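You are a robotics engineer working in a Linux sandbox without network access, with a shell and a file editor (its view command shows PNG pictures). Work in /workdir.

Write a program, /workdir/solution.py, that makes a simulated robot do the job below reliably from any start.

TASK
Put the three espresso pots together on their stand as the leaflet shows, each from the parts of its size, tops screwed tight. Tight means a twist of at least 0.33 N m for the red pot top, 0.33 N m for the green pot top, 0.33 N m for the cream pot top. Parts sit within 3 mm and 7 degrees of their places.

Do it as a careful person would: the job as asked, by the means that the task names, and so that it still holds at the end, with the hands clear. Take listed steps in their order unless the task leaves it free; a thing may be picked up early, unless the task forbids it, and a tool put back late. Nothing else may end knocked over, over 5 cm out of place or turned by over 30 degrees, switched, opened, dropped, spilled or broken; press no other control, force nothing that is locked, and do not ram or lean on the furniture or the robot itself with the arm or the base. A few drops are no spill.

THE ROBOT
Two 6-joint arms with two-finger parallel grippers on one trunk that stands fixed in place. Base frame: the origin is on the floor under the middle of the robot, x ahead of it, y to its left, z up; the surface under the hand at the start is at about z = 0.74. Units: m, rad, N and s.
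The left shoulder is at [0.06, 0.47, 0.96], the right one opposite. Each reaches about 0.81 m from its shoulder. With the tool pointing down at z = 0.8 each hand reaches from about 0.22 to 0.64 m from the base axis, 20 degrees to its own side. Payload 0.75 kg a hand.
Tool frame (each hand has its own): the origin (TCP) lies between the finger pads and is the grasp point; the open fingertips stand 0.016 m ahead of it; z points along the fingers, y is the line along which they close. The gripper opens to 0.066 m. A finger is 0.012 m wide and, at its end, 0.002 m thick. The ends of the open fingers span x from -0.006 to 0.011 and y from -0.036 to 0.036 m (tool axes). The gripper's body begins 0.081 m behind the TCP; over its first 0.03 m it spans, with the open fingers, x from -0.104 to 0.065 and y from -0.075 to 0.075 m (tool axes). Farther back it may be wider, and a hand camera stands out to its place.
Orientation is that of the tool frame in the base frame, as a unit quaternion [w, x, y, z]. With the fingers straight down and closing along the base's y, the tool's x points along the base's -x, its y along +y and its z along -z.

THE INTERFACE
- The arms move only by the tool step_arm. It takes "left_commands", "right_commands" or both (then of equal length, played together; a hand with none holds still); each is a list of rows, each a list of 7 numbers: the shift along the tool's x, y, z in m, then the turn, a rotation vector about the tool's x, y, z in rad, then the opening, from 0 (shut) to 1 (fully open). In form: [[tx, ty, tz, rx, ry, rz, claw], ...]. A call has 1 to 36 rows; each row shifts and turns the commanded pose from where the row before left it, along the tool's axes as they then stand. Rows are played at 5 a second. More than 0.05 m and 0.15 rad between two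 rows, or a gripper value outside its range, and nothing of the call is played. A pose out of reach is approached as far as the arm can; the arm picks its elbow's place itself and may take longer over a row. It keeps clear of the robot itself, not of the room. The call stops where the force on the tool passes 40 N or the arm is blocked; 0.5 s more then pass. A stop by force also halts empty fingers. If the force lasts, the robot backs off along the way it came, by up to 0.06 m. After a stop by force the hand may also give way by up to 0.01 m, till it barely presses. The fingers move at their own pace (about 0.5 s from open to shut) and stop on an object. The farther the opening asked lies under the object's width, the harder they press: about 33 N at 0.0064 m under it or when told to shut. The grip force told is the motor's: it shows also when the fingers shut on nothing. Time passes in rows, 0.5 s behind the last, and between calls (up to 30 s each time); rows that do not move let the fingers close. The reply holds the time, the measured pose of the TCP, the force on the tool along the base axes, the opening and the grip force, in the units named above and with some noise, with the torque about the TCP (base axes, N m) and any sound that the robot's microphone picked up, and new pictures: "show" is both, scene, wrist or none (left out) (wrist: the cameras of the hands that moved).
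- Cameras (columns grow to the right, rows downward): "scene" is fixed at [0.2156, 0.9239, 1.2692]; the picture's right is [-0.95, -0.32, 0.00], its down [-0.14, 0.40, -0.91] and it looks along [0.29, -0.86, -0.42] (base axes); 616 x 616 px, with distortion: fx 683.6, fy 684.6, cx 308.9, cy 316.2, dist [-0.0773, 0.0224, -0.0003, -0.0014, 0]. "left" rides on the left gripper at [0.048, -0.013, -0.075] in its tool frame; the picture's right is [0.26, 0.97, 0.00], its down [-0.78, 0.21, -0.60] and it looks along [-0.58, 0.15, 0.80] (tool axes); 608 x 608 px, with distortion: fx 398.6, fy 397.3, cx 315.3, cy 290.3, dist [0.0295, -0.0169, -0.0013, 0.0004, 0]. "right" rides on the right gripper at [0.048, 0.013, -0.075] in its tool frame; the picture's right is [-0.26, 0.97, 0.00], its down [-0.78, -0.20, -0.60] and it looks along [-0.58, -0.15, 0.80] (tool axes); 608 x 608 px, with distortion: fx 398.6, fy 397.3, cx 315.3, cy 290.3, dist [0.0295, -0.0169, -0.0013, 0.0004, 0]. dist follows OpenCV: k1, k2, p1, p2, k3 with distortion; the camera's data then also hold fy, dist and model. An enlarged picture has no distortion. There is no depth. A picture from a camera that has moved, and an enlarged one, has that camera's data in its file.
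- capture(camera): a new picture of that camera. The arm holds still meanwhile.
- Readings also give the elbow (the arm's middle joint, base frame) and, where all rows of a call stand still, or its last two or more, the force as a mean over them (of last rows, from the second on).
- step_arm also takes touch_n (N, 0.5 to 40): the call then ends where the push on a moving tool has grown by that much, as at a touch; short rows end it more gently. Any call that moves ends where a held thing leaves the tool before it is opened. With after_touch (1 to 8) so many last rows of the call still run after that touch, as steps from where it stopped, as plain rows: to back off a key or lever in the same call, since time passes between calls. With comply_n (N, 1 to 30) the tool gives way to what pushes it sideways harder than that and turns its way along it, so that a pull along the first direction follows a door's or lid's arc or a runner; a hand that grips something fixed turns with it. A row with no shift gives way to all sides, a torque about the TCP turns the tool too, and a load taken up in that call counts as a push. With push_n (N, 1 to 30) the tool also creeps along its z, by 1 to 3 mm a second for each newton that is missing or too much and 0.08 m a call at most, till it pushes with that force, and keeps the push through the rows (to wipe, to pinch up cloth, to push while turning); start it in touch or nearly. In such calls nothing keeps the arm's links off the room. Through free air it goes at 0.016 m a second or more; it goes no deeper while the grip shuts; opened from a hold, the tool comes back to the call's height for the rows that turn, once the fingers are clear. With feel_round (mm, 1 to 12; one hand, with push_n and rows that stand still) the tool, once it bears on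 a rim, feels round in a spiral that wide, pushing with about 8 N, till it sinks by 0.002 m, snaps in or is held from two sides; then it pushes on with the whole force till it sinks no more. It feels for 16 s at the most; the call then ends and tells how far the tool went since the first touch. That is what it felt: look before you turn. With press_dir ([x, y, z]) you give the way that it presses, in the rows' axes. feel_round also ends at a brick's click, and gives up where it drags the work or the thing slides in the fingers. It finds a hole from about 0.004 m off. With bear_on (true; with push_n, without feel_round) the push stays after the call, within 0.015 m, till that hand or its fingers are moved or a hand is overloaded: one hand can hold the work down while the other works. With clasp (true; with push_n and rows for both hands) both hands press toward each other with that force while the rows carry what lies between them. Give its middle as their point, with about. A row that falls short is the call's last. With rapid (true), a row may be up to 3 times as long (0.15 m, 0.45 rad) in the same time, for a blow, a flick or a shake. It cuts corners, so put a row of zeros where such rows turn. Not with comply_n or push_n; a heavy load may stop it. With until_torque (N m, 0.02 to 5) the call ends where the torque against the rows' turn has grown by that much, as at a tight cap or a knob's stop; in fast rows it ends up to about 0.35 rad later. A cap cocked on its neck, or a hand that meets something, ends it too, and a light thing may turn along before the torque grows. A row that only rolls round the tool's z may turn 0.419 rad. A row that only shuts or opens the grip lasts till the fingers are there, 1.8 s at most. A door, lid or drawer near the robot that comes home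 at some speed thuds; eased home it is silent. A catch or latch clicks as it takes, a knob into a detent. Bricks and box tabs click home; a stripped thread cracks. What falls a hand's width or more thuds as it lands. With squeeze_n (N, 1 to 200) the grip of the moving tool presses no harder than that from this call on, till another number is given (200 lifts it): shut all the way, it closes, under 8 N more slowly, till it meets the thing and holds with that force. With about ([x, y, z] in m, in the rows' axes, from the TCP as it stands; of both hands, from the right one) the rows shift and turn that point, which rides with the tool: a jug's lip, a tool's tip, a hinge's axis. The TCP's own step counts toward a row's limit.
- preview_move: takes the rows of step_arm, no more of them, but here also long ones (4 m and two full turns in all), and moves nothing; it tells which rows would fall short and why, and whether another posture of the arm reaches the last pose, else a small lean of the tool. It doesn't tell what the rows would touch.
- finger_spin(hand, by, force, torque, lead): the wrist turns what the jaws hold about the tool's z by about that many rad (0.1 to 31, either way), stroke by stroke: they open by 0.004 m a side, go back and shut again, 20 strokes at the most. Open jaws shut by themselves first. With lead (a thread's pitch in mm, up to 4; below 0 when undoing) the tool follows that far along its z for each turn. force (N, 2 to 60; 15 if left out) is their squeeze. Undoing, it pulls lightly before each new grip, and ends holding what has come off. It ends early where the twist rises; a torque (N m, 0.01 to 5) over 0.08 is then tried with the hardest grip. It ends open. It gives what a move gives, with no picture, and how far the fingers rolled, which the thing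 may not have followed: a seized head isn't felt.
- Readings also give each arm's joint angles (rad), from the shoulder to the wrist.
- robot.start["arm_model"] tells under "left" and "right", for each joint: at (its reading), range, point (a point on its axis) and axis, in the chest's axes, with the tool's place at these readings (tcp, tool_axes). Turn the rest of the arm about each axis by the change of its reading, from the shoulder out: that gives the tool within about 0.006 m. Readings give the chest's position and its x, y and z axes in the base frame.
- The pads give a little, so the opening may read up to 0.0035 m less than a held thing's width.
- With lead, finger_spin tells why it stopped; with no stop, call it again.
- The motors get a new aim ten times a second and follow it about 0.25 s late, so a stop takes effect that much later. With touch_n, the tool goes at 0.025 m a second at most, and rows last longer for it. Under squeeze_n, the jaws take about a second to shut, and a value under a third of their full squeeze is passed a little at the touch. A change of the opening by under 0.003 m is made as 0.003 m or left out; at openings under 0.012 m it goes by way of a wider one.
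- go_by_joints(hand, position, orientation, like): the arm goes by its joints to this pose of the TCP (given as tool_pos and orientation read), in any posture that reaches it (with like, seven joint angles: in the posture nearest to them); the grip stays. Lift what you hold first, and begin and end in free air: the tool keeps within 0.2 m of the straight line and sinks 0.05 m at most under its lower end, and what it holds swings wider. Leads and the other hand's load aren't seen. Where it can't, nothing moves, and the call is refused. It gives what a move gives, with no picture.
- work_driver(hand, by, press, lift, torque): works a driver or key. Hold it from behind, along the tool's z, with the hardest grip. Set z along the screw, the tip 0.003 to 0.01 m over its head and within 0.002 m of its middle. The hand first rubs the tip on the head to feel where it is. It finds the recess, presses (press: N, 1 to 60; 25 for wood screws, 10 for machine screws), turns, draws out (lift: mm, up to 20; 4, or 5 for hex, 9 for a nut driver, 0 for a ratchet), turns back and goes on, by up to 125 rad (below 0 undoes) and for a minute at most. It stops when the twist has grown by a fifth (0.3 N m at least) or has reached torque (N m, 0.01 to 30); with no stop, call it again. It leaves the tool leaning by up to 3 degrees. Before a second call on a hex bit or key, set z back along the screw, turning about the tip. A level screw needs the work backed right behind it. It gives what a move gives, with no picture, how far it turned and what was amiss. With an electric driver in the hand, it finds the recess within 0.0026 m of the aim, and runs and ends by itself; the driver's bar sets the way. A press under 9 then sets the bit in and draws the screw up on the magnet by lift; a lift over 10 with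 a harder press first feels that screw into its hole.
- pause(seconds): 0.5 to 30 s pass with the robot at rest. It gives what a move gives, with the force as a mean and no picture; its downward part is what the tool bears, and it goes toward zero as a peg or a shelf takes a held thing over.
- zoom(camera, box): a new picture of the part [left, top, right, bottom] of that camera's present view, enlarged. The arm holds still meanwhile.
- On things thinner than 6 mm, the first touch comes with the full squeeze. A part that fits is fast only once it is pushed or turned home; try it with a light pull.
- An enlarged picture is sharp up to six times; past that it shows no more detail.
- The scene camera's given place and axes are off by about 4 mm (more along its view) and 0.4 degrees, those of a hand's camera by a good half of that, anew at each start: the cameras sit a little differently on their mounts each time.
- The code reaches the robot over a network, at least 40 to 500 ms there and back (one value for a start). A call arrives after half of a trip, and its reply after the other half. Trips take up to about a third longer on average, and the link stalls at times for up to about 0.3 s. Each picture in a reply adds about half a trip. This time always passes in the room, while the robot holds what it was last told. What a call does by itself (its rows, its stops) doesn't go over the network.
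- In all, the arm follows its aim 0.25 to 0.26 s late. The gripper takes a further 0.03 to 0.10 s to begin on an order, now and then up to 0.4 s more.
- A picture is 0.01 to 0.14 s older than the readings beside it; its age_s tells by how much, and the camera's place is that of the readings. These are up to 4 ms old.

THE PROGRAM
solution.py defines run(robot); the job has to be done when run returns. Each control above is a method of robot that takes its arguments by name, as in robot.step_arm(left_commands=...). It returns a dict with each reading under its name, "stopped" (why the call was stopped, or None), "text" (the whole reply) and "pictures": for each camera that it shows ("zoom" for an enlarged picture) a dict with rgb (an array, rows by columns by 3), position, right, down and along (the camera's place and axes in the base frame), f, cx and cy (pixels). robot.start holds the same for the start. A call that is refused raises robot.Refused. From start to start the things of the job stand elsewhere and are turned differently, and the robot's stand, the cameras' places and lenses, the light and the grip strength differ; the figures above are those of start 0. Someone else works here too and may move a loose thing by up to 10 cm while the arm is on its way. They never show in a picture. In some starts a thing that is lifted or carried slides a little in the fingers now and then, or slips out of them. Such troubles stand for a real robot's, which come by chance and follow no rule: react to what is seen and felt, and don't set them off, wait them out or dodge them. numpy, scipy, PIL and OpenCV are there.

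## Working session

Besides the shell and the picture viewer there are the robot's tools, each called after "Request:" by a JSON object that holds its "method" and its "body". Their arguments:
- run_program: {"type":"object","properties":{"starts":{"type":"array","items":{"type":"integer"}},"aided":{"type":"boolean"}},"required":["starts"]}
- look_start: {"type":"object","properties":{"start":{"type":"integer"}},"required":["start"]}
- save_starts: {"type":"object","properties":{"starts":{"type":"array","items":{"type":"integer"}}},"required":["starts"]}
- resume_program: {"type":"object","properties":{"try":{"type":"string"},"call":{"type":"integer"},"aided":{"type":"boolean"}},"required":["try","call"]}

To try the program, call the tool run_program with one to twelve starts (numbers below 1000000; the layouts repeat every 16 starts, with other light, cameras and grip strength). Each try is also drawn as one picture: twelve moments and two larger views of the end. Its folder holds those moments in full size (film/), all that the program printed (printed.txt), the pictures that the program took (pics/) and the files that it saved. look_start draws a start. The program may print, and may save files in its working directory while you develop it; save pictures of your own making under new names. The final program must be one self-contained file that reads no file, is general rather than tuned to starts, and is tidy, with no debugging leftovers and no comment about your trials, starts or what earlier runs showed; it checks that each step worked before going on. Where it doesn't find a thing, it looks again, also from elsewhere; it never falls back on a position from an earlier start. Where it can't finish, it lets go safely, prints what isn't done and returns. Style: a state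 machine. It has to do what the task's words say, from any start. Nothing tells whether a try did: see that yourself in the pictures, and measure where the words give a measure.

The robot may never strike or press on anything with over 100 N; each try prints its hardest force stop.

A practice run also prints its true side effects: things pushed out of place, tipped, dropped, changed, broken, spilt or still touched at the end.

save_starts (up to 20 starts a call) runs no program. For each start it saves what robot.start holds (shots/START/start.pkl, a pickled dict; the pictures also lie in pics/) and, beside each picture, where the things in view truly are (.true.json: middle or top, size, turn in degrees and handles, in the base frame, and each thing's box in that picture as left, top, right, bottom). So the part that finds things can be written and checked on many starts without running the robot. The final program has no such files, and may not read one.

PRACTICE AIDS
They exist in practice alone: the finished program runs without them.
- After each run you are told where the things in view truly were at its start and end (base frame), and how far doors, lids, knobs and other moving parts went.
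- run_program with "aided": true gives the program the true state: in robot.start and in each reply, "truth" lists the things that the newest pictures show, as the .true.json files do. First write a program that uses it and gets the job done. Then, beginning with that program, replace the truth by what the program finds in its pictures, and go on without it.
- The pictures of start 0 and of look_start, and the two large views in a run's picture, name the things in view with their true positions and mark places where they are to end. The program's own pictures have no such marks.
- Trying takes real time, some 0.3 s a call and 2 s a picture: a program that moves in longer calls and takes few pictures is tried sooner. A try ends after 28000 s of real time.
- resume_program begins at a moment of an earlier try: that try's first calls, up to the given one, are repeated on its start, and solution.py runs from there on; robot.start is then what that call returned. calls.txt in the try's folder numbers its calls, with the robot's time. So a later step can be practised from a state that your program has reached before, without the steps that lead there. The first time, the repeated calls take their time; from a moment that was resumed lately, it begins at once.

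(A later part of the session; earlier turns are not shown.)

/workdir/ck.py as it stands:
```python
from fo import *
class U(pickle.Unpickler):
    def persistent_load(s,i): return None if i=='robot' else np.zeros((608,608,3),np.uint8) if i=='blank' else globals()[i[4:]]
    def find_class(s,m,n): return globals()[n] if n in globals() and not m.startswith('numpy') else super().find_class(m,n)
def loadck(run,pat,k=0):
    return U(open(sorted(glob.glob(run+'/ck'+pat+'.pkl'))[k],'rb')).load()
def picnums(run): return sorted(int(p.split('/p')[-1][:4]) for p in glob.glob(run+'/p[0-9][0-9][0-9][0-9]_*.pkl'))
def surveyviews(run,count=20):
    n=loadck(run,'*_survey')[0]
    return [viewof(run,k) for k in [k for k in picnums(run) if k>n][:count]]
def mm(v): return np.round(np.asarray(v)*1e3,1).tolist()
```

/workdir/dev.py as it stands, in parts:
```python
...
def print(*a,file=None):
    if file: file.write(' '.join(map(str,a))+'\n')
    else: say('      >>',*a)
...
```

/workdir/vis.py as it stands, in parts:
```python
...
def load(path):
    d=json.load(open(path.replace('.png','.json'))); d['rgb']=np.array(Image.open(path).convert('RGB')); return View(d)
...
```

```bash
cd /workdir; sed -n 1,305p runs/050_start88/dev.txt | grep -v -E '^[0-9]+   (take|carry|lower|verify|recover)$' | cut -c1-140 | sed 's/      /  /' | head -250; cat pl.py
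```

```text
0   calibrate
36   survey
  cpu 185 s
  missing [] bare 24
118 == approach small boiler left cost 0.98 final True pitch 0.70 at [465.1, 211.8, 746.9]
  examined 121 small boiler n225 sup 0.52 [-1.4, -0.3, 1.4] tilt 0.5
  open 45.2 of 45.3
  held_fit 134 small boiler n174 sup 0.50 [0.3, -0.2, 0.1] tilt 0.1
  seat_fit 135 ring n34 sup 0.71 [-0.6, 1.8, 0.1] tilt 0.0
  held_fit 137 small boiler n174 sup 0.53 [0.2, -0.1, -0.1] tilt 0.3
  settled 137 145 True [0.5, 0.2, -3.2]
  sink 145 151 [1.1, -1.3, 2.7] q [-1.09  0.94  1.07  0.17  0.37 -0.21]
  examined 155 small boiler n226 sup 0.49 [0.7, -0.6, 1.8] tilt 0.9
  placed_fit 155 small boiler n226 sup 0.50 [0.7, -0.6, 1.8] tilt 0.9
  offset [0.5, 0.2, -0.0] choose True True TRUE [0.5, -1.0, 0.0] tilt 0 yaw -130.0 (0)
155 == approach medium boiler left cost 2.20 final True pitch 0.90 at [599.9, 258.2, 748.2]
  examined 157 medium boiler n228 sup 0.57 [-1.1, 0.9, -0.2] tilt 0.2
157   align
  flat_fit 159 medium boiler n209 sup 0.50 [-1.2, -0.1, -0.8] tilt 0.3
  open 57.4 of 53.3
  held_fit 169 medium boiler n161 sup 0.57 [4.0, -2.9, -4.5] tilt 2.0
  seat_fit 170 ring n22 sup 0.66 [2.8, -1.2, 0.1] tilt 0.0
  held_fit 172 medium boiler n161 sup 0.58 [0.1, -0.1, -0.0] tilt 0.4
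  settled 172 183 True [0.2, -0.4, -1.5]
  sink 183 188 [0.3, -3.5, 8.8] q [-0.86  1.05  0.88 -0.35  0.3   0.41]
  held_fit 190 medium boiler n161 sup 0.55 [-1.6, 2.3, -0.2] tilt 3.3
  settled 190 202 False [0.9, -0.4, -3.8]
  sink 202 207 [-1.0, 1.4, 4.5] q [-0.85  1.05  0.91 -0.38  0.27  0.47]
  held_fit 209 medium boiler n161 sup 0.55 [-0.7, 1.1, -0.1] tilt 1.2
  settled 209 216 True [0.1, 0.4, -6.7]
  sink 216 220 [-0.1, -0.9, 5.0] q [-0.86  1.03  0.96 -0.48  0.19  0.55]
  examined 224 medium boiler n86 sup 0.50 [-1.6, 0.6, 3.7] tilt 2.8
  placed_fit 224 medium boiler n86 sup 0.55 [-0.1, -2.5, 2.4] tilt 3.5
  >> The medium boiler does not sit well.
  offset [-0.1, -2.5, 2.4] choose False True TRUE [0.9, -0.8, 2.0] tilt 3 yaw 135.0 (0)
224 == approach medium boiler right cost 0.23 final True pitch 0.45 at [528.3, -92.9, 754.5]
  examined 227 medium boiler n226 sup 0.58 [-1.6, 1.5, 2.0] tilt 3.3
227   align
  flat_fit 229 medium boiler n223 sup 0.45 [2.2, -1.2, -1.3] tilt 2.4
  open 53.5 of 53.3
  held_fit 236 medium boiler n169 sup 0.54 [1.5, 0.7, -0.0] tilt 0.9
  seat_fit 237 ring n43 sup 0.79 [-3.2, -0.2, -0.1] tilt 0.0
  held_fit 239 medium boiler n168 sup 0.57 [-0.2, -0.2, 0.0] tilt 0.4
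  settled 239 242 True [-0.3, -0.0, -1.4]
  sink 242 248 [0.8, 0.5, 3.1] q [ 0.73  0.75  1.31 -0.19  0.6   0.24]
  examined 252 medium boiler n223 sup 0.49 [0.2, 0.5, 1.6] tilt 0.3
  placed_fit 252 medium boiler n223 sup 0.45 [0.9, 1.0, 0.1] tilt 0.1
  offset [1.0, 1.0, -0.0] choose True True TRUE [1.9, -0.8, 0.0] tilt 0 yaw 124.0 (0)
252 == approach large boiler left cost 0.27 final True pitch 0.40 at [309.5, 143.5, 750.7]
  examined 255 large boiler n221 sup 0.52 [0.9, 2.0, -2.5] tilt 0.5
  open 61.7 of 61.3
  held_fit 265 large boiler n156 sup 0.62 [0.1, -0.0, -0.3] tilt 0.3
  seat_fit 266 ring n31 sup 0.67 [0.0, -0.0, -0.0] tilt 0.0
  held_fit 268 large boiler n156 sup 0.62 [-0.0, -0.0, 0.0] tilt 0.2
  settled 268 269 True [0.3, -0.1, 1.6]
  sink 269 276 [1.2, -1.4, 2.8] q [-0.9   0.78  1.2  -0.07  0.72  0.22]
  examined 280 large boiler n222 sup 0.55 [0.4, -0.4, 1.0] tilt 0.5
  placed_fit 280 large boiler n222 sup 0.55 [0.4, -0.4, 1.0] tilt 0.5
  offset [0.3, 0.1, -0.0] choose True True TRUE [1.2, -2.5, 0.0] tilt 0 yaw -61.0 (0)
280 == approach small basket right cost 3.67 final True pitch 1.40 at [612.8, -227.8, 742.5]
  examined 283 small basket n153 sup 0.58 [0.2, -0.3, 2.7] tilt 63.9
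  >> In state take: the right arm was stopped: stopped in row 4 (right hand): the held thing left the tool; the commanded pose is now th
  !! recover stopped in row 4 (right hand): the held thing left the tool; the commanded pose is now the measured one open 5.6
  open 5.6 of 43.8
  !! locate None open 0.0
297   locate
  cpu 45 s
303 == approach small basket right cost 4.26 final True pitch 1.40 at [618.1, -222.7, 743.3]
  examined 305 small basket n165 sup 0.55 [0.2, 0.6, -0.5] tilt 64.2
  cpu 8 s
305   align
  flat_fit 307 small basket n158 sup 0.46 [0.4, 0.2, 1.6] tilt 64.7
  open 42.2 of 43.8
  held_fit 315 small basket n117 sup 0.71 [-2.3, 1.4, 0.2] tilt 1.3
  seat_fit 316 small boiler n56 sup 0.42 [-0.0, 0.1, -0.1] tilt 0.0
  held_fit 318 small basket n119 sup 0.43 [-0.2, 0.2, -0.1] tilt 0.7
  settled 318 319 True [0.1, 0.0, -0.0]
  examined 323 small basket n74 sup 0.26 [-15.3, 5.5, -0.3] tilt 10.7
  placed_fit 323 small basket n84 sup 0.34 [-5.3, 9.6, 12.3] tilt 19.7
  >> The small basket is not seen in its place.
  offset [0.0, 0.0, 0.0] verify False True TRUE [-1.0, 3.0, 10.5] tilt 20 yaw -1.0 (0)
  examined 325 small basket n120 sup 0.66 [0.0, 7.5, 9.4] tilt 19.7
  placed_fit 325 small basket n120 sup 0.66 [0.0, 7.5, 9.4] tilt 19.7
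  seat_fit 325 small boiler n127 sup 0.19 [2.9, -6.1, 0.0] tilt 0.0
  >> The small basket does not sit well.
  offset [0.0, 7.5, 9.4] choose False True TRUE [-1.0, 3.0, 10.5] tilt 20 yaw -1.0 (0)
325 == approach medium basket right cost 2.31 final True pitch 1.40 at [616.0, -335.8, 743.6]
  examined 327 medium basket n153 sup 0.59 [-2.0, 1.4, 2.2] tilt 64.7
  open 50.2 of 51.8
  held_fit 340 medium basket n109 sup 0.68 [-0.1, -0.5, 0.9] tilt 0.5
  seat_fit 341 medium boiler n0 sup 0.00 [0.0, 0.0, 0.0] tilt 0.0
  seat_fit 341 medium boiler n0 sup 0.00 [0.0, 0.0, 0.0] tilt 0.0
  held_fit 343 medium basket n109 sup 0.46 [-0.0, 0.9, 0.2] tilt 1.2
  settled 343 344 True [-0.2, 0.2, 0.5]
  examined 348 medium basket n68 sup 0.67 [3.1, 5.5, -2.1] tilt 0.5
  placed_fit 348 medium basket n68 sup 0.67 [3.1, 5.5, -2.1] tilt 0.5
  offset [3.1, 5.5, -2.1] centre False True TRUE [-1.0, 0.0, -0.5] tilt 0 yaw -168.0 (0)
348   centre
  examined 360 medium basket n120 sup 0.62 [-0.3, 2.0, 0.3] tilt 0.3
  placed_fit 360 medium basket n120 sup 0.61 [-0.0, 1.9, 0.4] tilt 0.0
  offset [0.0, 0.0, 0.0] choose True True TRUE [-1.0, 0.0, -0.5] tilt 0 yaw -169.0 (0)
360 == approach large basket right cost 0.86 final True pitch 0.70 at [745.0, -399.7, 739.0]
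  examined 362 large basket n162 sup 0.72 [-2.7, 2.1, 3.1] tilt 0.6
  unsettled 367 372 [0.2, -0.1, -1.4, -1.3, -9.6, 2.3]
  open 58.7 of 59.8
  held_fit 377 large basket n133 sup 0.67 [-1.0, -1.4, 1.4] tilt 1.6
  seat_fit 378 large boiler n139 sup 0.41 [3.1, -2.2, -0.2] tilt 0.0
  held_fit 380 large basket n136 sup 0.65 [0.8, -0.1, -0.2] tilt 0.2
  settled 380 382 True [-0.1, -0.3, -1.1]
  examined 386 large basket n40 sup 0.28 [5.4, -1.9, -5.0] tilt 1.8
  placed_fit 386 large basket n123 sup 0.32 [10.5, -12.0, 12.6] tilt 18.8
  >> The large basket is not seen in its place.
  offset [0.0, 0.0, 0.0] verify False True TRUE [4.0, -2.0, 10.5] tilt 18 yaw -134.0 (0)
  examined 388 large basket n129 sup 0.55 [10.7, -6.8, 13.1] tilt 17.7
  placed_fit 388 large basket n129 sup 0.55 [10.7, -6.8, 13.1] tilt 17.7
  seat_fit 388 large boiler n128 sup 0.38 [-1.8, -0.2, 0.0] tilt 0.0
  >> The large basket does not sit well.
  offset [10.7, -6.8, 13.1] choose False True TRUE [4.0, -2.0, 10.5] tilt 18 yaw -134.0 (0)
388 == approach large basket right cost 0.20 final True pitch 0.40 at [446.5, -10.4, 773.3]
  examined 390 large basket n121 sup 0.37 [4.8, 7.0, -4.8] tilt 17.4
  unsettled 393 397 [0.2, -2.5, -4.4, -3.1, 9.5, 11.0]
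  open 57.1 of 59.8
  held_fit 402 large basket n126 sup 0.16 [0.1, -0.2, -0.4] tilt 0.9
  >> In state carry: the large basket is not seen well in the fingers
  !! recover None open 57.1
  held_fit 407 large basket n120 sup 0.51 [-1.6, -10.3, 4.1] tilt 5.7
  >> In state carry: the large basket is not seen well in the fingers
  !! recover None open 57.1
  held_fit 412 large basket n120 sup 0.14 [0.5, 0.3, -1.0] tilt 16.6
  held_fit 414 large basket n124 sup 0.47 [-1.8, -18.8, 0.4] tilt 23.5
  >> In state lower: the right arm was stopped: stopped in row 1 (right hand): the held thing left the tool; the commanded pose is now t
  !! recover stopped in row 1 (right hand): the held thing left the tool; the commanded pose is now the measured one open 19.1
  !! locate None open 0.0
419   locate
  cpu 79 s
426 == approach small basket right cost 0.04 final True pitch 0.00 at [390.2, -116.9, 769.8]
  examined 429 small basket n127 sup 0.63 [0.5, 0.1, 0.5] tilt 19.9
429   align
  flat_fit 431 small basket n124 sup 0.66 [-0.6, 0.3, 0.4] tilt 19.8
  open 40.3 of 43.8
  held_fit 441 small basket n116 sup 0.60 [-7.5, 5.2, 5.1] tilt 12.3
  seat_fit 442 small boiler n225 sup 0.23 [1.3, -3.1, 0.2] tilt 0.0
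  seat_fit 442 small boiler n222 sup 0.24 [1.3, -3.1, 0.2] tilt 0.0
  >> In state carry: the place of the small basket is not seen
  !! recover None open 40.3
  held_fit 447 small basket n116 sup 0.58 [-0.1, 0.0, 0.1] tilt 0.6
  seat_fit 448 small boiler n230 sup 0.26 [2.3, -2.2, -0.0] tilt 0.0
  seat_fit 448 small boiler n230 sup 0.26 [2.1, -2.3, 0.1] tilt 0.0
  >> In state carry: the place of the small basket is not seen
  !! recover None open 40.3
  held_fit 453 small basket n101 sup 0.22 [1.0, -0.4, 1.6] tilt 20.0
  held_fit 455 small basket n102 sup 0.21 [1.0, -0.3, 1.7] tilt 19.7
  settled 455 462 True [-0.0, 0.1, 0.9]
  sink 462 464 [-1.0, -0.3, 0.4] q [ 0.69  0.53  1.7   0.37  0.77 -0.11]
466 == approach small basket right cost 0.09 final True pitch 0.00 at [390.2, -116.5, 770.7]
  examined 468 small basket n128 sup 0.64 [-2.8, 0.6, -0.0] tilt 20.2
468   align
  flat_fit 470 small basket n131 sup 0.59 [0.4, -0.2, 0.5] tilt 19.9
  open 39.3 of 43.8
  held_fit 478 small basket n99 sup 0.50 [-1.5, -6.6, -1.7] tilt 14.2
  >> In state carry: the small basket is not seen well in the fingers
  !! recover None open 38.9
  held_fit 483 small basket n102 sup 0.52 [-0.6, -8.8, -1.8] tilt 17.2
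  seat_fit 484 small boiler n175 sup 0.12 [-2.0, -2.3, 0.0] tilt 0.0
  seat_fit 484 small boiler n163 sup 0.18 [-5.3, 3.4, -0.1] tilt 0.0
  >> In state carry: the place of the small basket is not seen
  !! recover None open 38.9
  held_fit 489 small basket n100 sup 0.53 [-1.3, -5.5, -2.9] tilt 6.1
  held_fit 491 small basket n101 sup 0.51 [0.5, 0.2, -0.7] tilt 19.5
  settled 491 497 True [-0.1, 0.2, -2.4]
  sink 497 499 [-0.0, 0.5, 1.6] q [0.57 0.55 1.74 0.73 0.81 0.06]
501 == approach large basket left cost 14.21 final False pitch 1.70 at [407.8, 3.3, 876.7]
  examined 504 large basket n48 sup 0.46 [16.6, -44.4, -109.7] tilt 78.9
  >> In state approach: no hand can take the large basket
  !! recover None open 66.0
508 == approach small basket right cost 0.13 final True pitch 0.00 at [387.8, -116.1, 771.2]
  examined 511 small basket n117 sup 0.72 [2.3, 6.3, -7.8] tilt 12.4
511   align
  flat_fit 513 small basket n123 sup 0.60 [0.0, 0.5, 0.9] tilt 11.3
  >> In state take: the fingers did not close on the small basket as they should
  !! recover None open 47.5
522 == approach small basket right cost 0.12 final True pitch 0.00 at [390.1, -109.4, 764.4]
  examined 524 small basket n123 sup 0.47 [-1.1, -4.3, 3.6] tilt 10.1
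  open 45.5 of 43.8
  held_fit 533 small basket n108 sup 0.46 [-0.6, -0.1, 0.9] tilt 0.9
  >> In state carry: the small basket is not seen well in the fingers
  !! recover None open 45.5
  held_fit 538 small basket n112 sup 0.39 [-0.1, -0.2, 1.5] tilt 0.1
  >> In state carry: the small basket is not seen well in the fingers
  !! recover None open 45.5
  held_fit 543 small basket n119 sup 0.63 [-2.4, 5.2, 0.8] tilt 11.4
  held_fit 545 small basket n119 sup 0.64 [-0.0, 0.1, -0.0] tilt 10.2
  settled 545 545 True [-0.2, -0.2, 1.5]
  sink 545 547 [1.1, 0.1, -0.7] q [ 0.81  0.54  1.64  0.02  0.79 -0.98]
  >> No hand can take the large basket where it is seen.
  !! locate None open 54.5
549   locate
  cpu 48 s
556 == approach large basket right cost 1.93 final True pitch 1.10 at [612.1, -114.5, 735.3]
  examined 559 large basket n136 sup 0.27 [-94.3, -9.1, 12.4] tilt 77.6
  >> The large basket is not where it was.
  !! locate None open 66.0
559   locate
  cpu 85 s
565   survey
  cpu 312 s
  missing [] bare 24
647 == approach small basket right cost 0.20 final True pitch 0.00 at [389.0, -113.7, 768.0]
  examined 649 small basket n129 sup 0.70 [3.2, -0.4, -3.6] tilt 9.5
  open 44.6 of 43.8
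  held_fit 660 small basket n110 sup 0.54 [0.7, 0.5, -3.8] tilt 4.2
  seat_fit 661 small boiler n221 sup 0.14 [3.1, 4.5, -0.0] tilt 0.0
  seat_fit 661 small boiler n200 sup 0.14 [9.3, 6.3, 0.0] tilt 0.0
  >> In state carry: the place of the small basket is not seen
  !! recover None open 44.6
  held_fit 666 small basket n110 sup 0.53 [-0.1, 0.1, -0.7] tilt 0.5
  seat_fit 667 small boiler n228 sup 0.12 [-2.7, -0.9, -0.0] tilt 0.0
  seat_fit 667 small boiler n209 sup 0.13 [-5.7, -7.7, -0.0] tilt 0.0
  >> In state carry: the place of the small basket is not seen
  !! recover None open 44.6
  held_fit 672 small basket n115 sup 0.61 [-1.7, 0.9, -3.8] tilt 9.3
  held_fit 674 small basket n115 sup 0.60 [0.1, 0.0, -0.1] tilt 9.4
  settled 674 682 True [0.2, -0.1, -2.6]
  sink 682 685 [0.1, 0.5, 0.7] q [0.77 0.58 1.57 0.1  0.88 1.14]
  >> No hand can take the medium gasket where it is seen.
  !! locate None open 53.8
687   locate
  >> No hand can take the medium gasket where it is seen.
  !! locate None open 65.7
693   locate
  >> No hand can take the medium gasket where it is seen.
"""placement statistics"""
from ck import *
import json,re
NAME={'Gasket':'gasket','Disc':'filter disc','Basket':'coffee basket','Boiler':'pot boiler'}
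def truths(run):
    T={};out={}
    for l in open(run+'/log.jsonl'):
        d=json.loads(l)
        for t in d.get('truth') or []:
            if 'centre' in t: T[t['name']]=(np.array(t['centre']),t.get('tilt',0) or 0,d['n'],t.get('yaw'))
        out[d['n']]=(dict(T),d)
    return out
def events(run):
    L=truths(run); cks=sorted(glob.glob(run+'/ck*.pkl'),key=os.path.getmtime)
    for i,c in enumerate(cks):
        if c.endswith('_verify.pkl') and cks[i-1].endswith('_lower.pkl'):
            try: n0,_,j0=U(open(cks[i-1],'rb')).load(); n,_,j=U(open(c,'rb')).load()
            except Exception as e: print(e); continue
            yield L,n0,j0,n,j
if __name__=='__main__':
  rows=[]
  for run in sorted(sum((glob.glob('runs/%s*'%a) for a in sys.argv[1:]),[])):
    for L,n0,j0,n,j in events(run):
        p=j.part; k=type(p).__name__
        if k not in('Gasket','Disc','Basket'): continue
        nm='%s %s'%(SIZES[p.size],NAME[k]); sn='%s %s'%(SIZES[p.size],NAME[p.RESTS_ON.__name__])
        T,d=L[n-2]; T2=L[n+2][0]
        if nm not in T or sn not in T: continue
        seat=j.room.seat_of(p); ref=T[sn][0]+[0,0,seat.shape.height/2+p.level+p.shape.height/2]
        pitch=np.arccos(-j.way.grasp[2,2]); tool=j.hand.pose()
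        ay=tool[:3,Y]*[1,1,0]; ay=unit(ay); ax=np.cross([0,0,1],ay); 
        if ax@tool[:3,X]>0: ax=-ax
        ax0=unit(j.hand.frames(j.hand.q)[0][:3,X])
        e=(T[nm][0]-ref)*1e3; e2=(T2[nm][0]-ref)*1e3
        lp=j.hand.load_pose; tip=apply(inverse(lp),Fingers(j0.hand.opening).points())[:,Z].min()*1e3
        dg=(lp@j.way.grasp); off=(lp-inverse(j.way.grasp))[:3,3]*1e3; rot=between(inverse(j.way.grasp),lp)[3:]/DEG
        rows.append((k,run[5:],n,p.size,p.setbacks,j.hand.side,pitch,e@ax,e@ay,e[2],T[nm][1],e2@ax,e2@ay,e2[2],T2[nm][1],tip,off,rot,j0.hand.opening*1e3-p.width*1e3))
  pickle.dump(rows,open('pl.pkl','wb'))
```

```bash
cd /workdir; ls -la e_hook.py; cat e_hook.py; cat cap.py; cat build.sh; ls runs | tail -40 | tr '\n' ' '; cat ed.py
```

```text
-rw-r--r-- 1 agent agent 2400 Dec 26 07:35 e_hook.py

RESUME='043_start38/ck0691_enter.pkl'
def upgrade(job):
    for p in job.room.parts.values():
        q=type(p)(p.size)
        for k in('pose','placed','tight','setbacks'): setattr(q,k,getattr(p,k))
        p.__dict__=q.__dict__
    job.room.left_end=.7; job.station=job.sighted=None
def HOOK(job):
    upgrade(job); job.step(); hand,top,way=job.hand,job.part,job.way
    say('span',mm(job.span),mm(hand.opening),way.lean,way.half)
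    def yaw(): t=job.robot.truth.get(('boiler',top.size),{}); return '%s/%s'%(t.get('yaw'),t.get('tilt'))
    ts=[.3,.35,.4,.45,.5,.6,.33,.36,.4,.3,.5,.7]; stops=0; drift=np.zeros(3)
    while ts:
        hub, poses = top.hub(way.lean), top.spread(way, np.linspace(1, -1, 9))
        arc=hand.joints(shift(*drift)@poses)
        push=min(14+1.5*top.turned,24)
        T=ts.pop(0) if top.turned>13 else .3
        hand.press(hand.joints(poses[0]), hub, (0, 0, 4, 8), job.span - 2 * MM); o0=hand.opening
        hand.press(arc[0], hub, (12, push), job.span + 3 * MM); o1=hand.opening; f0=hand.reply[hand.side+'_force']; t0=hand.reply[hand.side+'_wrist_torque']; y0=yaw(); h0=yaw_of(hand.pose()@turn(Y,way.lean-np.pi)); m0=mm(-hand.miss(top.spread(way,1),hub)[:3])
        stop=''
        try: hand.follow(arc, speed=0.6, rest=1, point=hub, push=push, until_torque=T)
        except Trouble as t: stop=str(t); stops+=1
        got=wrapped(h0-yaw_of(hand.pose()@turn(Y,way.lean-np.pi)))
        miss=hand.miss(poses[-1],hub)[:3]
        say(job.robot.n,'T',T,'t %.1f got %.2f'%(top.turned,got),'o',mm([o0,o1,hand.opening]),'F0',f0,t0[2],'F',hand.reply[hand.side+'_force'],hand.reply[hand.side+'_wrist_torque'][2],'hub',m0,mm(-miss),'d',mm(drift[:2]),'b',y0,yaw(),stop[38:70])
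        if not stop:
            drift[:2]=np.clip(drift[:2]+.6*miss[:2],-8*MM,8*MM)
            hand.press(hand.joints(poses[-1]), hub, (8, 0), job.span - 2 * MM)
        hand.grip(max(job.span - 19 * MM, 14 * MM), rest=1)
        if top.turned * job.THREAD_PITCH / (2 * np.pi) < job.THREAD_DEPTH:
            top.pose = shift(z=-got * job.THREAD_PITCH / 2 / np.pi) @ top.pose
        top.turned += got
        if hand.opening>job.span-8*MM: say('STUCK'); break
        back=hand.joints(poses[:1+int(np.clip(got/2/way.half*8,0,8))][::-1])
        hand.follow(np.vstack([hand.q, back]), rest=1)
        hand.settle(top.spread(way, 1), hub, across=1 * MM, along=2 * MM, tries=2)
    return True
def STOP_AT(job): return job.hand.reply.get('time_s',0)>2200 and job.state=='choose' or job.hand.reply.get('time_s',0)>2400
#!/bin/bash
# build.sh [extra files]: solution.py = src/* + extras
cd /workdir; cat src/*.py "$@" > solution.py; cat src/*.py > lib.py; python3 -m py_compile solution.py
044_start35 045_start35 046_start38 047_start38 048_start51 048_start52 048_start53 048_start54 048_start55 048_start56 048_start57 048_start58 048_start59 048_start60 048_start62 048_start63 049_start68 049_start69 049_start70 049_start71 049_start72 049_start73 049_start74 049_start75 049_start76 049_start77 049_start78 049_start79 050_start80 050_start81 050_start82 050_start83 050_start85 050_start86 050_start87 050_start88 050_start89 050_start90 050_start91 050_start93 def sub(path,*pairs):
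    s=open('/workdir/'+path).read()
    for a,b in zip(pairs[::2],pairs[1::2]):
        assert s.count(a)==1,(s.count(a),a)
        s=s.replace(a,b)
    open('/workdir/'+path,'w').write(s)
def swap(path,start,end,new):
    s=open('/workdir/'+path).read(); assert s.count(start)==1,(s.count(start),start)
    i=s.index(start); j=s.index(end,i+1) if end else len(s)
    open('/workdir/'+path,'w').write(s[:i]+new+s[j:])
```

```bash
cd /workdir; python3 fo.py 050_start88 323 325 386 388 390 429; python3 pl.py 050 049 048 >/dev/null; python3 - <<'E'
import pickle,numpy as np
R=pickle.load(open('pl.pkl','rb'))
for r in R:
    if r[0]=='Basket' and r[14]>2: print(r[1],r[2],'size',r[3],'sb',r[4],r[5],'pitch %.2f'%r[6],'before',np.round(r[7:11],1),'after',np.round(r[11:15],1))
print(len([r for r in R if r[0]=='Basket']))
E
```

```text
049_start69 246 size 1 sb 1 right pitch 1.20 before [-2.  -0.2 18.5  2. ] after [-3.1  0.7  9.5 16. ]
049_start75 204 size 0 sb 0 right pitch 0.30 before [-1.7  2.7 17.5  6. ] after [-1.7  2.7 10.5 21. ]
049_start75 229 size 0 sb 1 right pitch 0.50 before [-0.5  4.1 20.5 21. ] after [-1.1  2.8 10.5 22. ]
049_start76 213 size 0 sb 0 right pitch 0.60 before [-2.4  3.2 19.5  5. ] after [-2.4  3.2 10.5 23. ]
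050_start80 276 size 2 sb 0 right pitch 0.90 before [ 1.9 -0.5 17.5  0. ] after [ 3.6 -2.1  9.5 17. ]
050_start87 273 size 2 sb 0 left pitch 0.85 before [ 2.   0.4 16.5  1. ] after [ 3.9  0.7  9.5 15. ]
050_start88 321 size 0 sb 1 right pitch 1.40 before [-1.5  1.7 19.5  1. ] after [-1.7  2.7 10.5 20. ]
050_start88 384 size 2 sb 0 right pitch 0.70 before [ 2.9 -1.3 16.5  1. ] after [ 3.8 -2.3 10.5 18. ]
76
```

View /workdir/v/a.png

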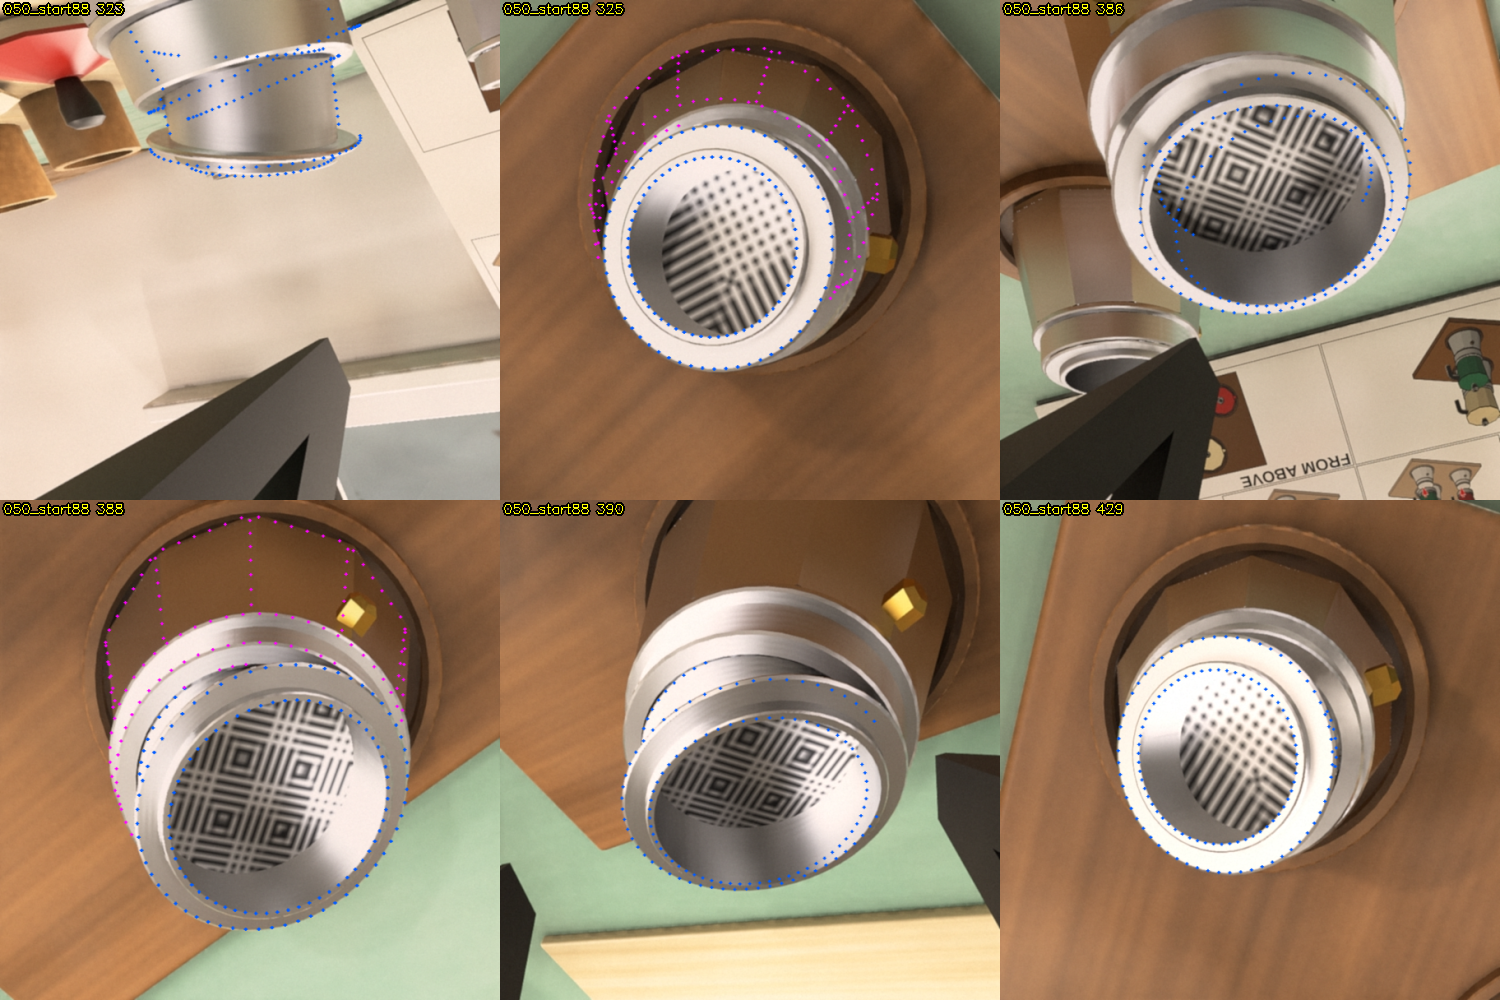

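```bash
cd /workdir; cat ds.py; cat v3.py; cat dry.py; sed -n 1,200p mock.py | head -80
```

```text
"""datasets: verify / sight / held cases"""
from pl import *
NAME.update(Lid='pot lid',Top='pot top')
def tname(p):
    k=type(p).__name__
    return '%s %s'%((('red','green','cream') if k in('Lid','Top') else SIZES)[p.size],NAME[k])
def build():
    D=[]
    for run in sorted(glob.glob('runs/043*')+glob.glob('runs/048_start5[17]')+glob.glob('runs/049*')+sum((glob.glob('runs/%s*'%a) for a in sys.argv[1:]),[])):
        if not os.path.exists(run+'/fits.pkl'): continue
        L=truths(run); cks=sorted(glob.glob(run+'/ck*.pkl'),key=os.path.getmtime); P=picnums(run); F=fits(run)
        for c,nx in zip(cks,cks[1:]):
            st=c.split('_')[-1][:-4]
            if st not in('verify','sight','carry','lower','approach','align'): continue
            n0=int(os.path.basename(c)[2:6]); n1=int(os.path.basename(nx)[2:6])
            ns=[k for k in P if n0<k<=n1]
            if not ns: continue
            n,_,j=U(open(c,'rb')).load(); p=j.part
            T=L[ns[0]][0]
            D.append(dict(run=run,ck=c,state=st,ns=ns,kind=type(p).__name__,size=p.size,T={k:v for k,v in T.items() if SIZES[p.size] in k or ('red','green','cream')[p.size] in k or 'stand' in k},
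                          fits=[f[:6] for f in F if f[0] in ns]))
    pickle.dump(D,open('ds.pkl','wb'))
def jobof(d):
    j=U(open(d['ck'],'rb')).load()[2]
    for p in j.room.parts.values():
        q=type(p)(p.size); p.shape,p.held_shape=q.shape,q.held_shape
        for k,v in q.__dict__.items(): p.__dict__.setdefault(k,v)
    return j
def cases(state,*kinds): return [d for d in pickle.load(open('ds.pkl','rb')) if d['state']==state and (not kinds or d['kind'] in kinds)]
def tag(d): return '%s_%s/%d'%(d['run'][7],d['run'].split('start')[1],d['ns'][0])
def trel(d,j):
    """true offset of the part from its place, and true tilt"""
    p=j.part; T=d['T']; a=T.get(tname(p))
    if p.RESTS_ON is None:
        b=T.get('pot stand'); ref=apply(shift(*b[0][:2],TABLE)@turn(Z,b[3]*DEG),Stand.SEATS[p.size])+[0,0,p.shape.height/2]
    else:
        seat=j.room.seat_of(p); b=T.get(tname(seat))
        if b is None or a is None: return None,None
        ref=b[0]+[0,0,seat.shape.height/2+p.level+p.shape.height/2]
    return (None,None) if a is None else ((a[0]-ref)*1e3,a[1])
if __name__=='__main__': build()
from ds import *
import lib,collections,time
lib.print=lambda *a:None
for kind in sys.argv[1:]:
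  C=collections.Counter(); t0=time.time()
  for d in cases('verify',kind):
    j=jobof(d); e,t=trel(d,j); p=j.part; room=j.room
    if e is None: continue
    for q in room.pot(p.size)[1:]:
        if q.INSERT: q.pose=room.place_of(q)
    v=viewof(d['run'],d['ns'][0]); j.pinches=0; j.travel=lambda *a:None; j.look_at=lambda *a:v; room.vantage=lambda *a:None
    j.__dict__.setdefault('station',j.hand.pose()); j.overhead=lambda *a:1; steep=j.station is None or j.looks>0
    place=room.place_of(p); nxt=j.verify(); m=(p.pose-place)[:3,3]*1e3
    if kind=='Disc': e[:2]=(d['T'][tname(p)][0]-d['T'][tname(room.parts[Boiler,p.size])][0])[:2]*1e3
    good=length(e[:2])<3 and e[2]<1.2 and t<=2
    r='ok' if p.placed else nxt; C[good,r]+=1
    if good!=p.placed or not good: print(tag(d),'s%d'%p.size,'steep' if steep else '     ','T %5.1f %5.1f t%-3d'%(length(e[:2]),e[2],t),'F %4.1f %5.1f t%.1f'%(length(m[:2]),m[2],tilt_of(p.pose)/DEG),'good' if good else 'bad ',r,flush=True)
  print(kind,dict(C),'%.0f s'%(time.time()-t0))
RESUME='041_start0/ck0077_approach.pkl'
def HOOK(job):
    # dry run: all fits return the prior
    global flat_fit,examined,held_fit,seat_fit,placed_fit
    class F:
        def __init__(s,part,*a): s.pose=part.pose; s.support=.9
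    flat_fit=examined=held_fit=seat_fit=placed_fit=F
    for p in job.room.parts.values():
        q=type(p)(p.size); q.pose=p.pose; p.__dict__=q.__dict__
    job.inside=False; job.pinches=job.mishaps=0; Part.genuine=Disc.genuine=Basket.genuine=lambda *a:True; F.count=99; job.room.left_end=.7; job.station=job.sighted=None; job.hands[0].force=job.hands[1].force=0; job.robot.robot.hold=0
    grip=Arm.grip
    def g(self,opening,rest=0,**o):
        r=grip(self,opening,rest,**o)
        if opening==0: self.robot.robot.hold=job.part.width
        else: self.robot.robot.hold=0
        self.opening=max(self.opening,self.robot.robot.hold); return r
    Arm.grip=g
    rd=Arm.read
    def r2(self,reply):
        rd(self,reply); self.opening=max(self.opening,getattr(self.robot.robot,'hold',0)) if self.claw==0 else self.opening; return reply
    Arm.read=r2
    Arm.lag=lambda self,q,rising: np.zeros(6)
"""python3 mock.py RUN CALL : dry-runs solution.py against ideal arms and blank pictures"""
import sys,os,json,runpy,pickle,numpy as np
sys.path.insert(0,'/workdir'); import lib
from lib import *
class Mock:
    class Refused(Exception): pass
    def __init__(s,start,reply=None):
        s.start=start; s.arms={k:Arm(s,k) for k in('left','right')}; s.t=0
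        for k,a in s.arms.items():
            if reply: a.read(reply)
            a.cmd=a.frames(a.q)[5]
    def reply(s):
        r=dict(stopped=None,text='',pictures={},time_s=s.t)
        for k,a in s.arms.items():
            q=np.zeros(7);q[REAL_JOINTS]=a.q*a.signs
            r.update({k+'_joint angles':q.tolist(),k+'_tool_pos':a.frames(a.q)[5][:3,3].tolist(),k+'_opening':a.opening,k+'_force':[0,0,0],k+'_wrist_torque':[0,0,0],k+'_grasp_force':0})
        return r
    def step_arm(s,**kw):
        for k,a in s.arms.items():
            rows=kw.get(k+'_commands',[]); assert len(rows)<=36
            for r in rows:
                r=np.array(r);assert length(r[:3])<=.05 and (length(r[3:6])<=.15 or abs(r[5])<.42) and 0<=r[6]<=1,r
                a.cmd=a.cmd@nudged(np.eye(4),r[:6]);a.opening=max(r[6]*.066,.005);s.t+=.2
                q=a.solve(a.cmd)
                if not np.isnan(q).any(): a.q=q
        return s.reply()
    def pic(s,c): return dict(s.start['pictures'][c],rgb=np.full((608,608,3),128,np.uint8))
    def capture(s,camera): return dict(pictures={camera:s.pic(camera)})
    def zoom(s,camera,box): return dict(pictures={'zoom':s.pic(camera)})
    def __getattr__(s,n): return lambda **kw:s.reply()
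if __name__=='__main__':
    L=[json.loads(l) for l in open('/workdir/runs/%s/log.jsonl'%sys.argv[1])]
    r=[l for l in L if l['n']<=int(sys.argv[2]) and 'left_opening' in l][-1]
    os.makedirs('/tmp/mock',exist_ok=True);os.chdir('/tmp/mock')
    runpy.run_path('/workdir/solution.py')['run'](Mock(pickle.load(open('/workdir/shots/0/start.pkl','rb')),r))
```

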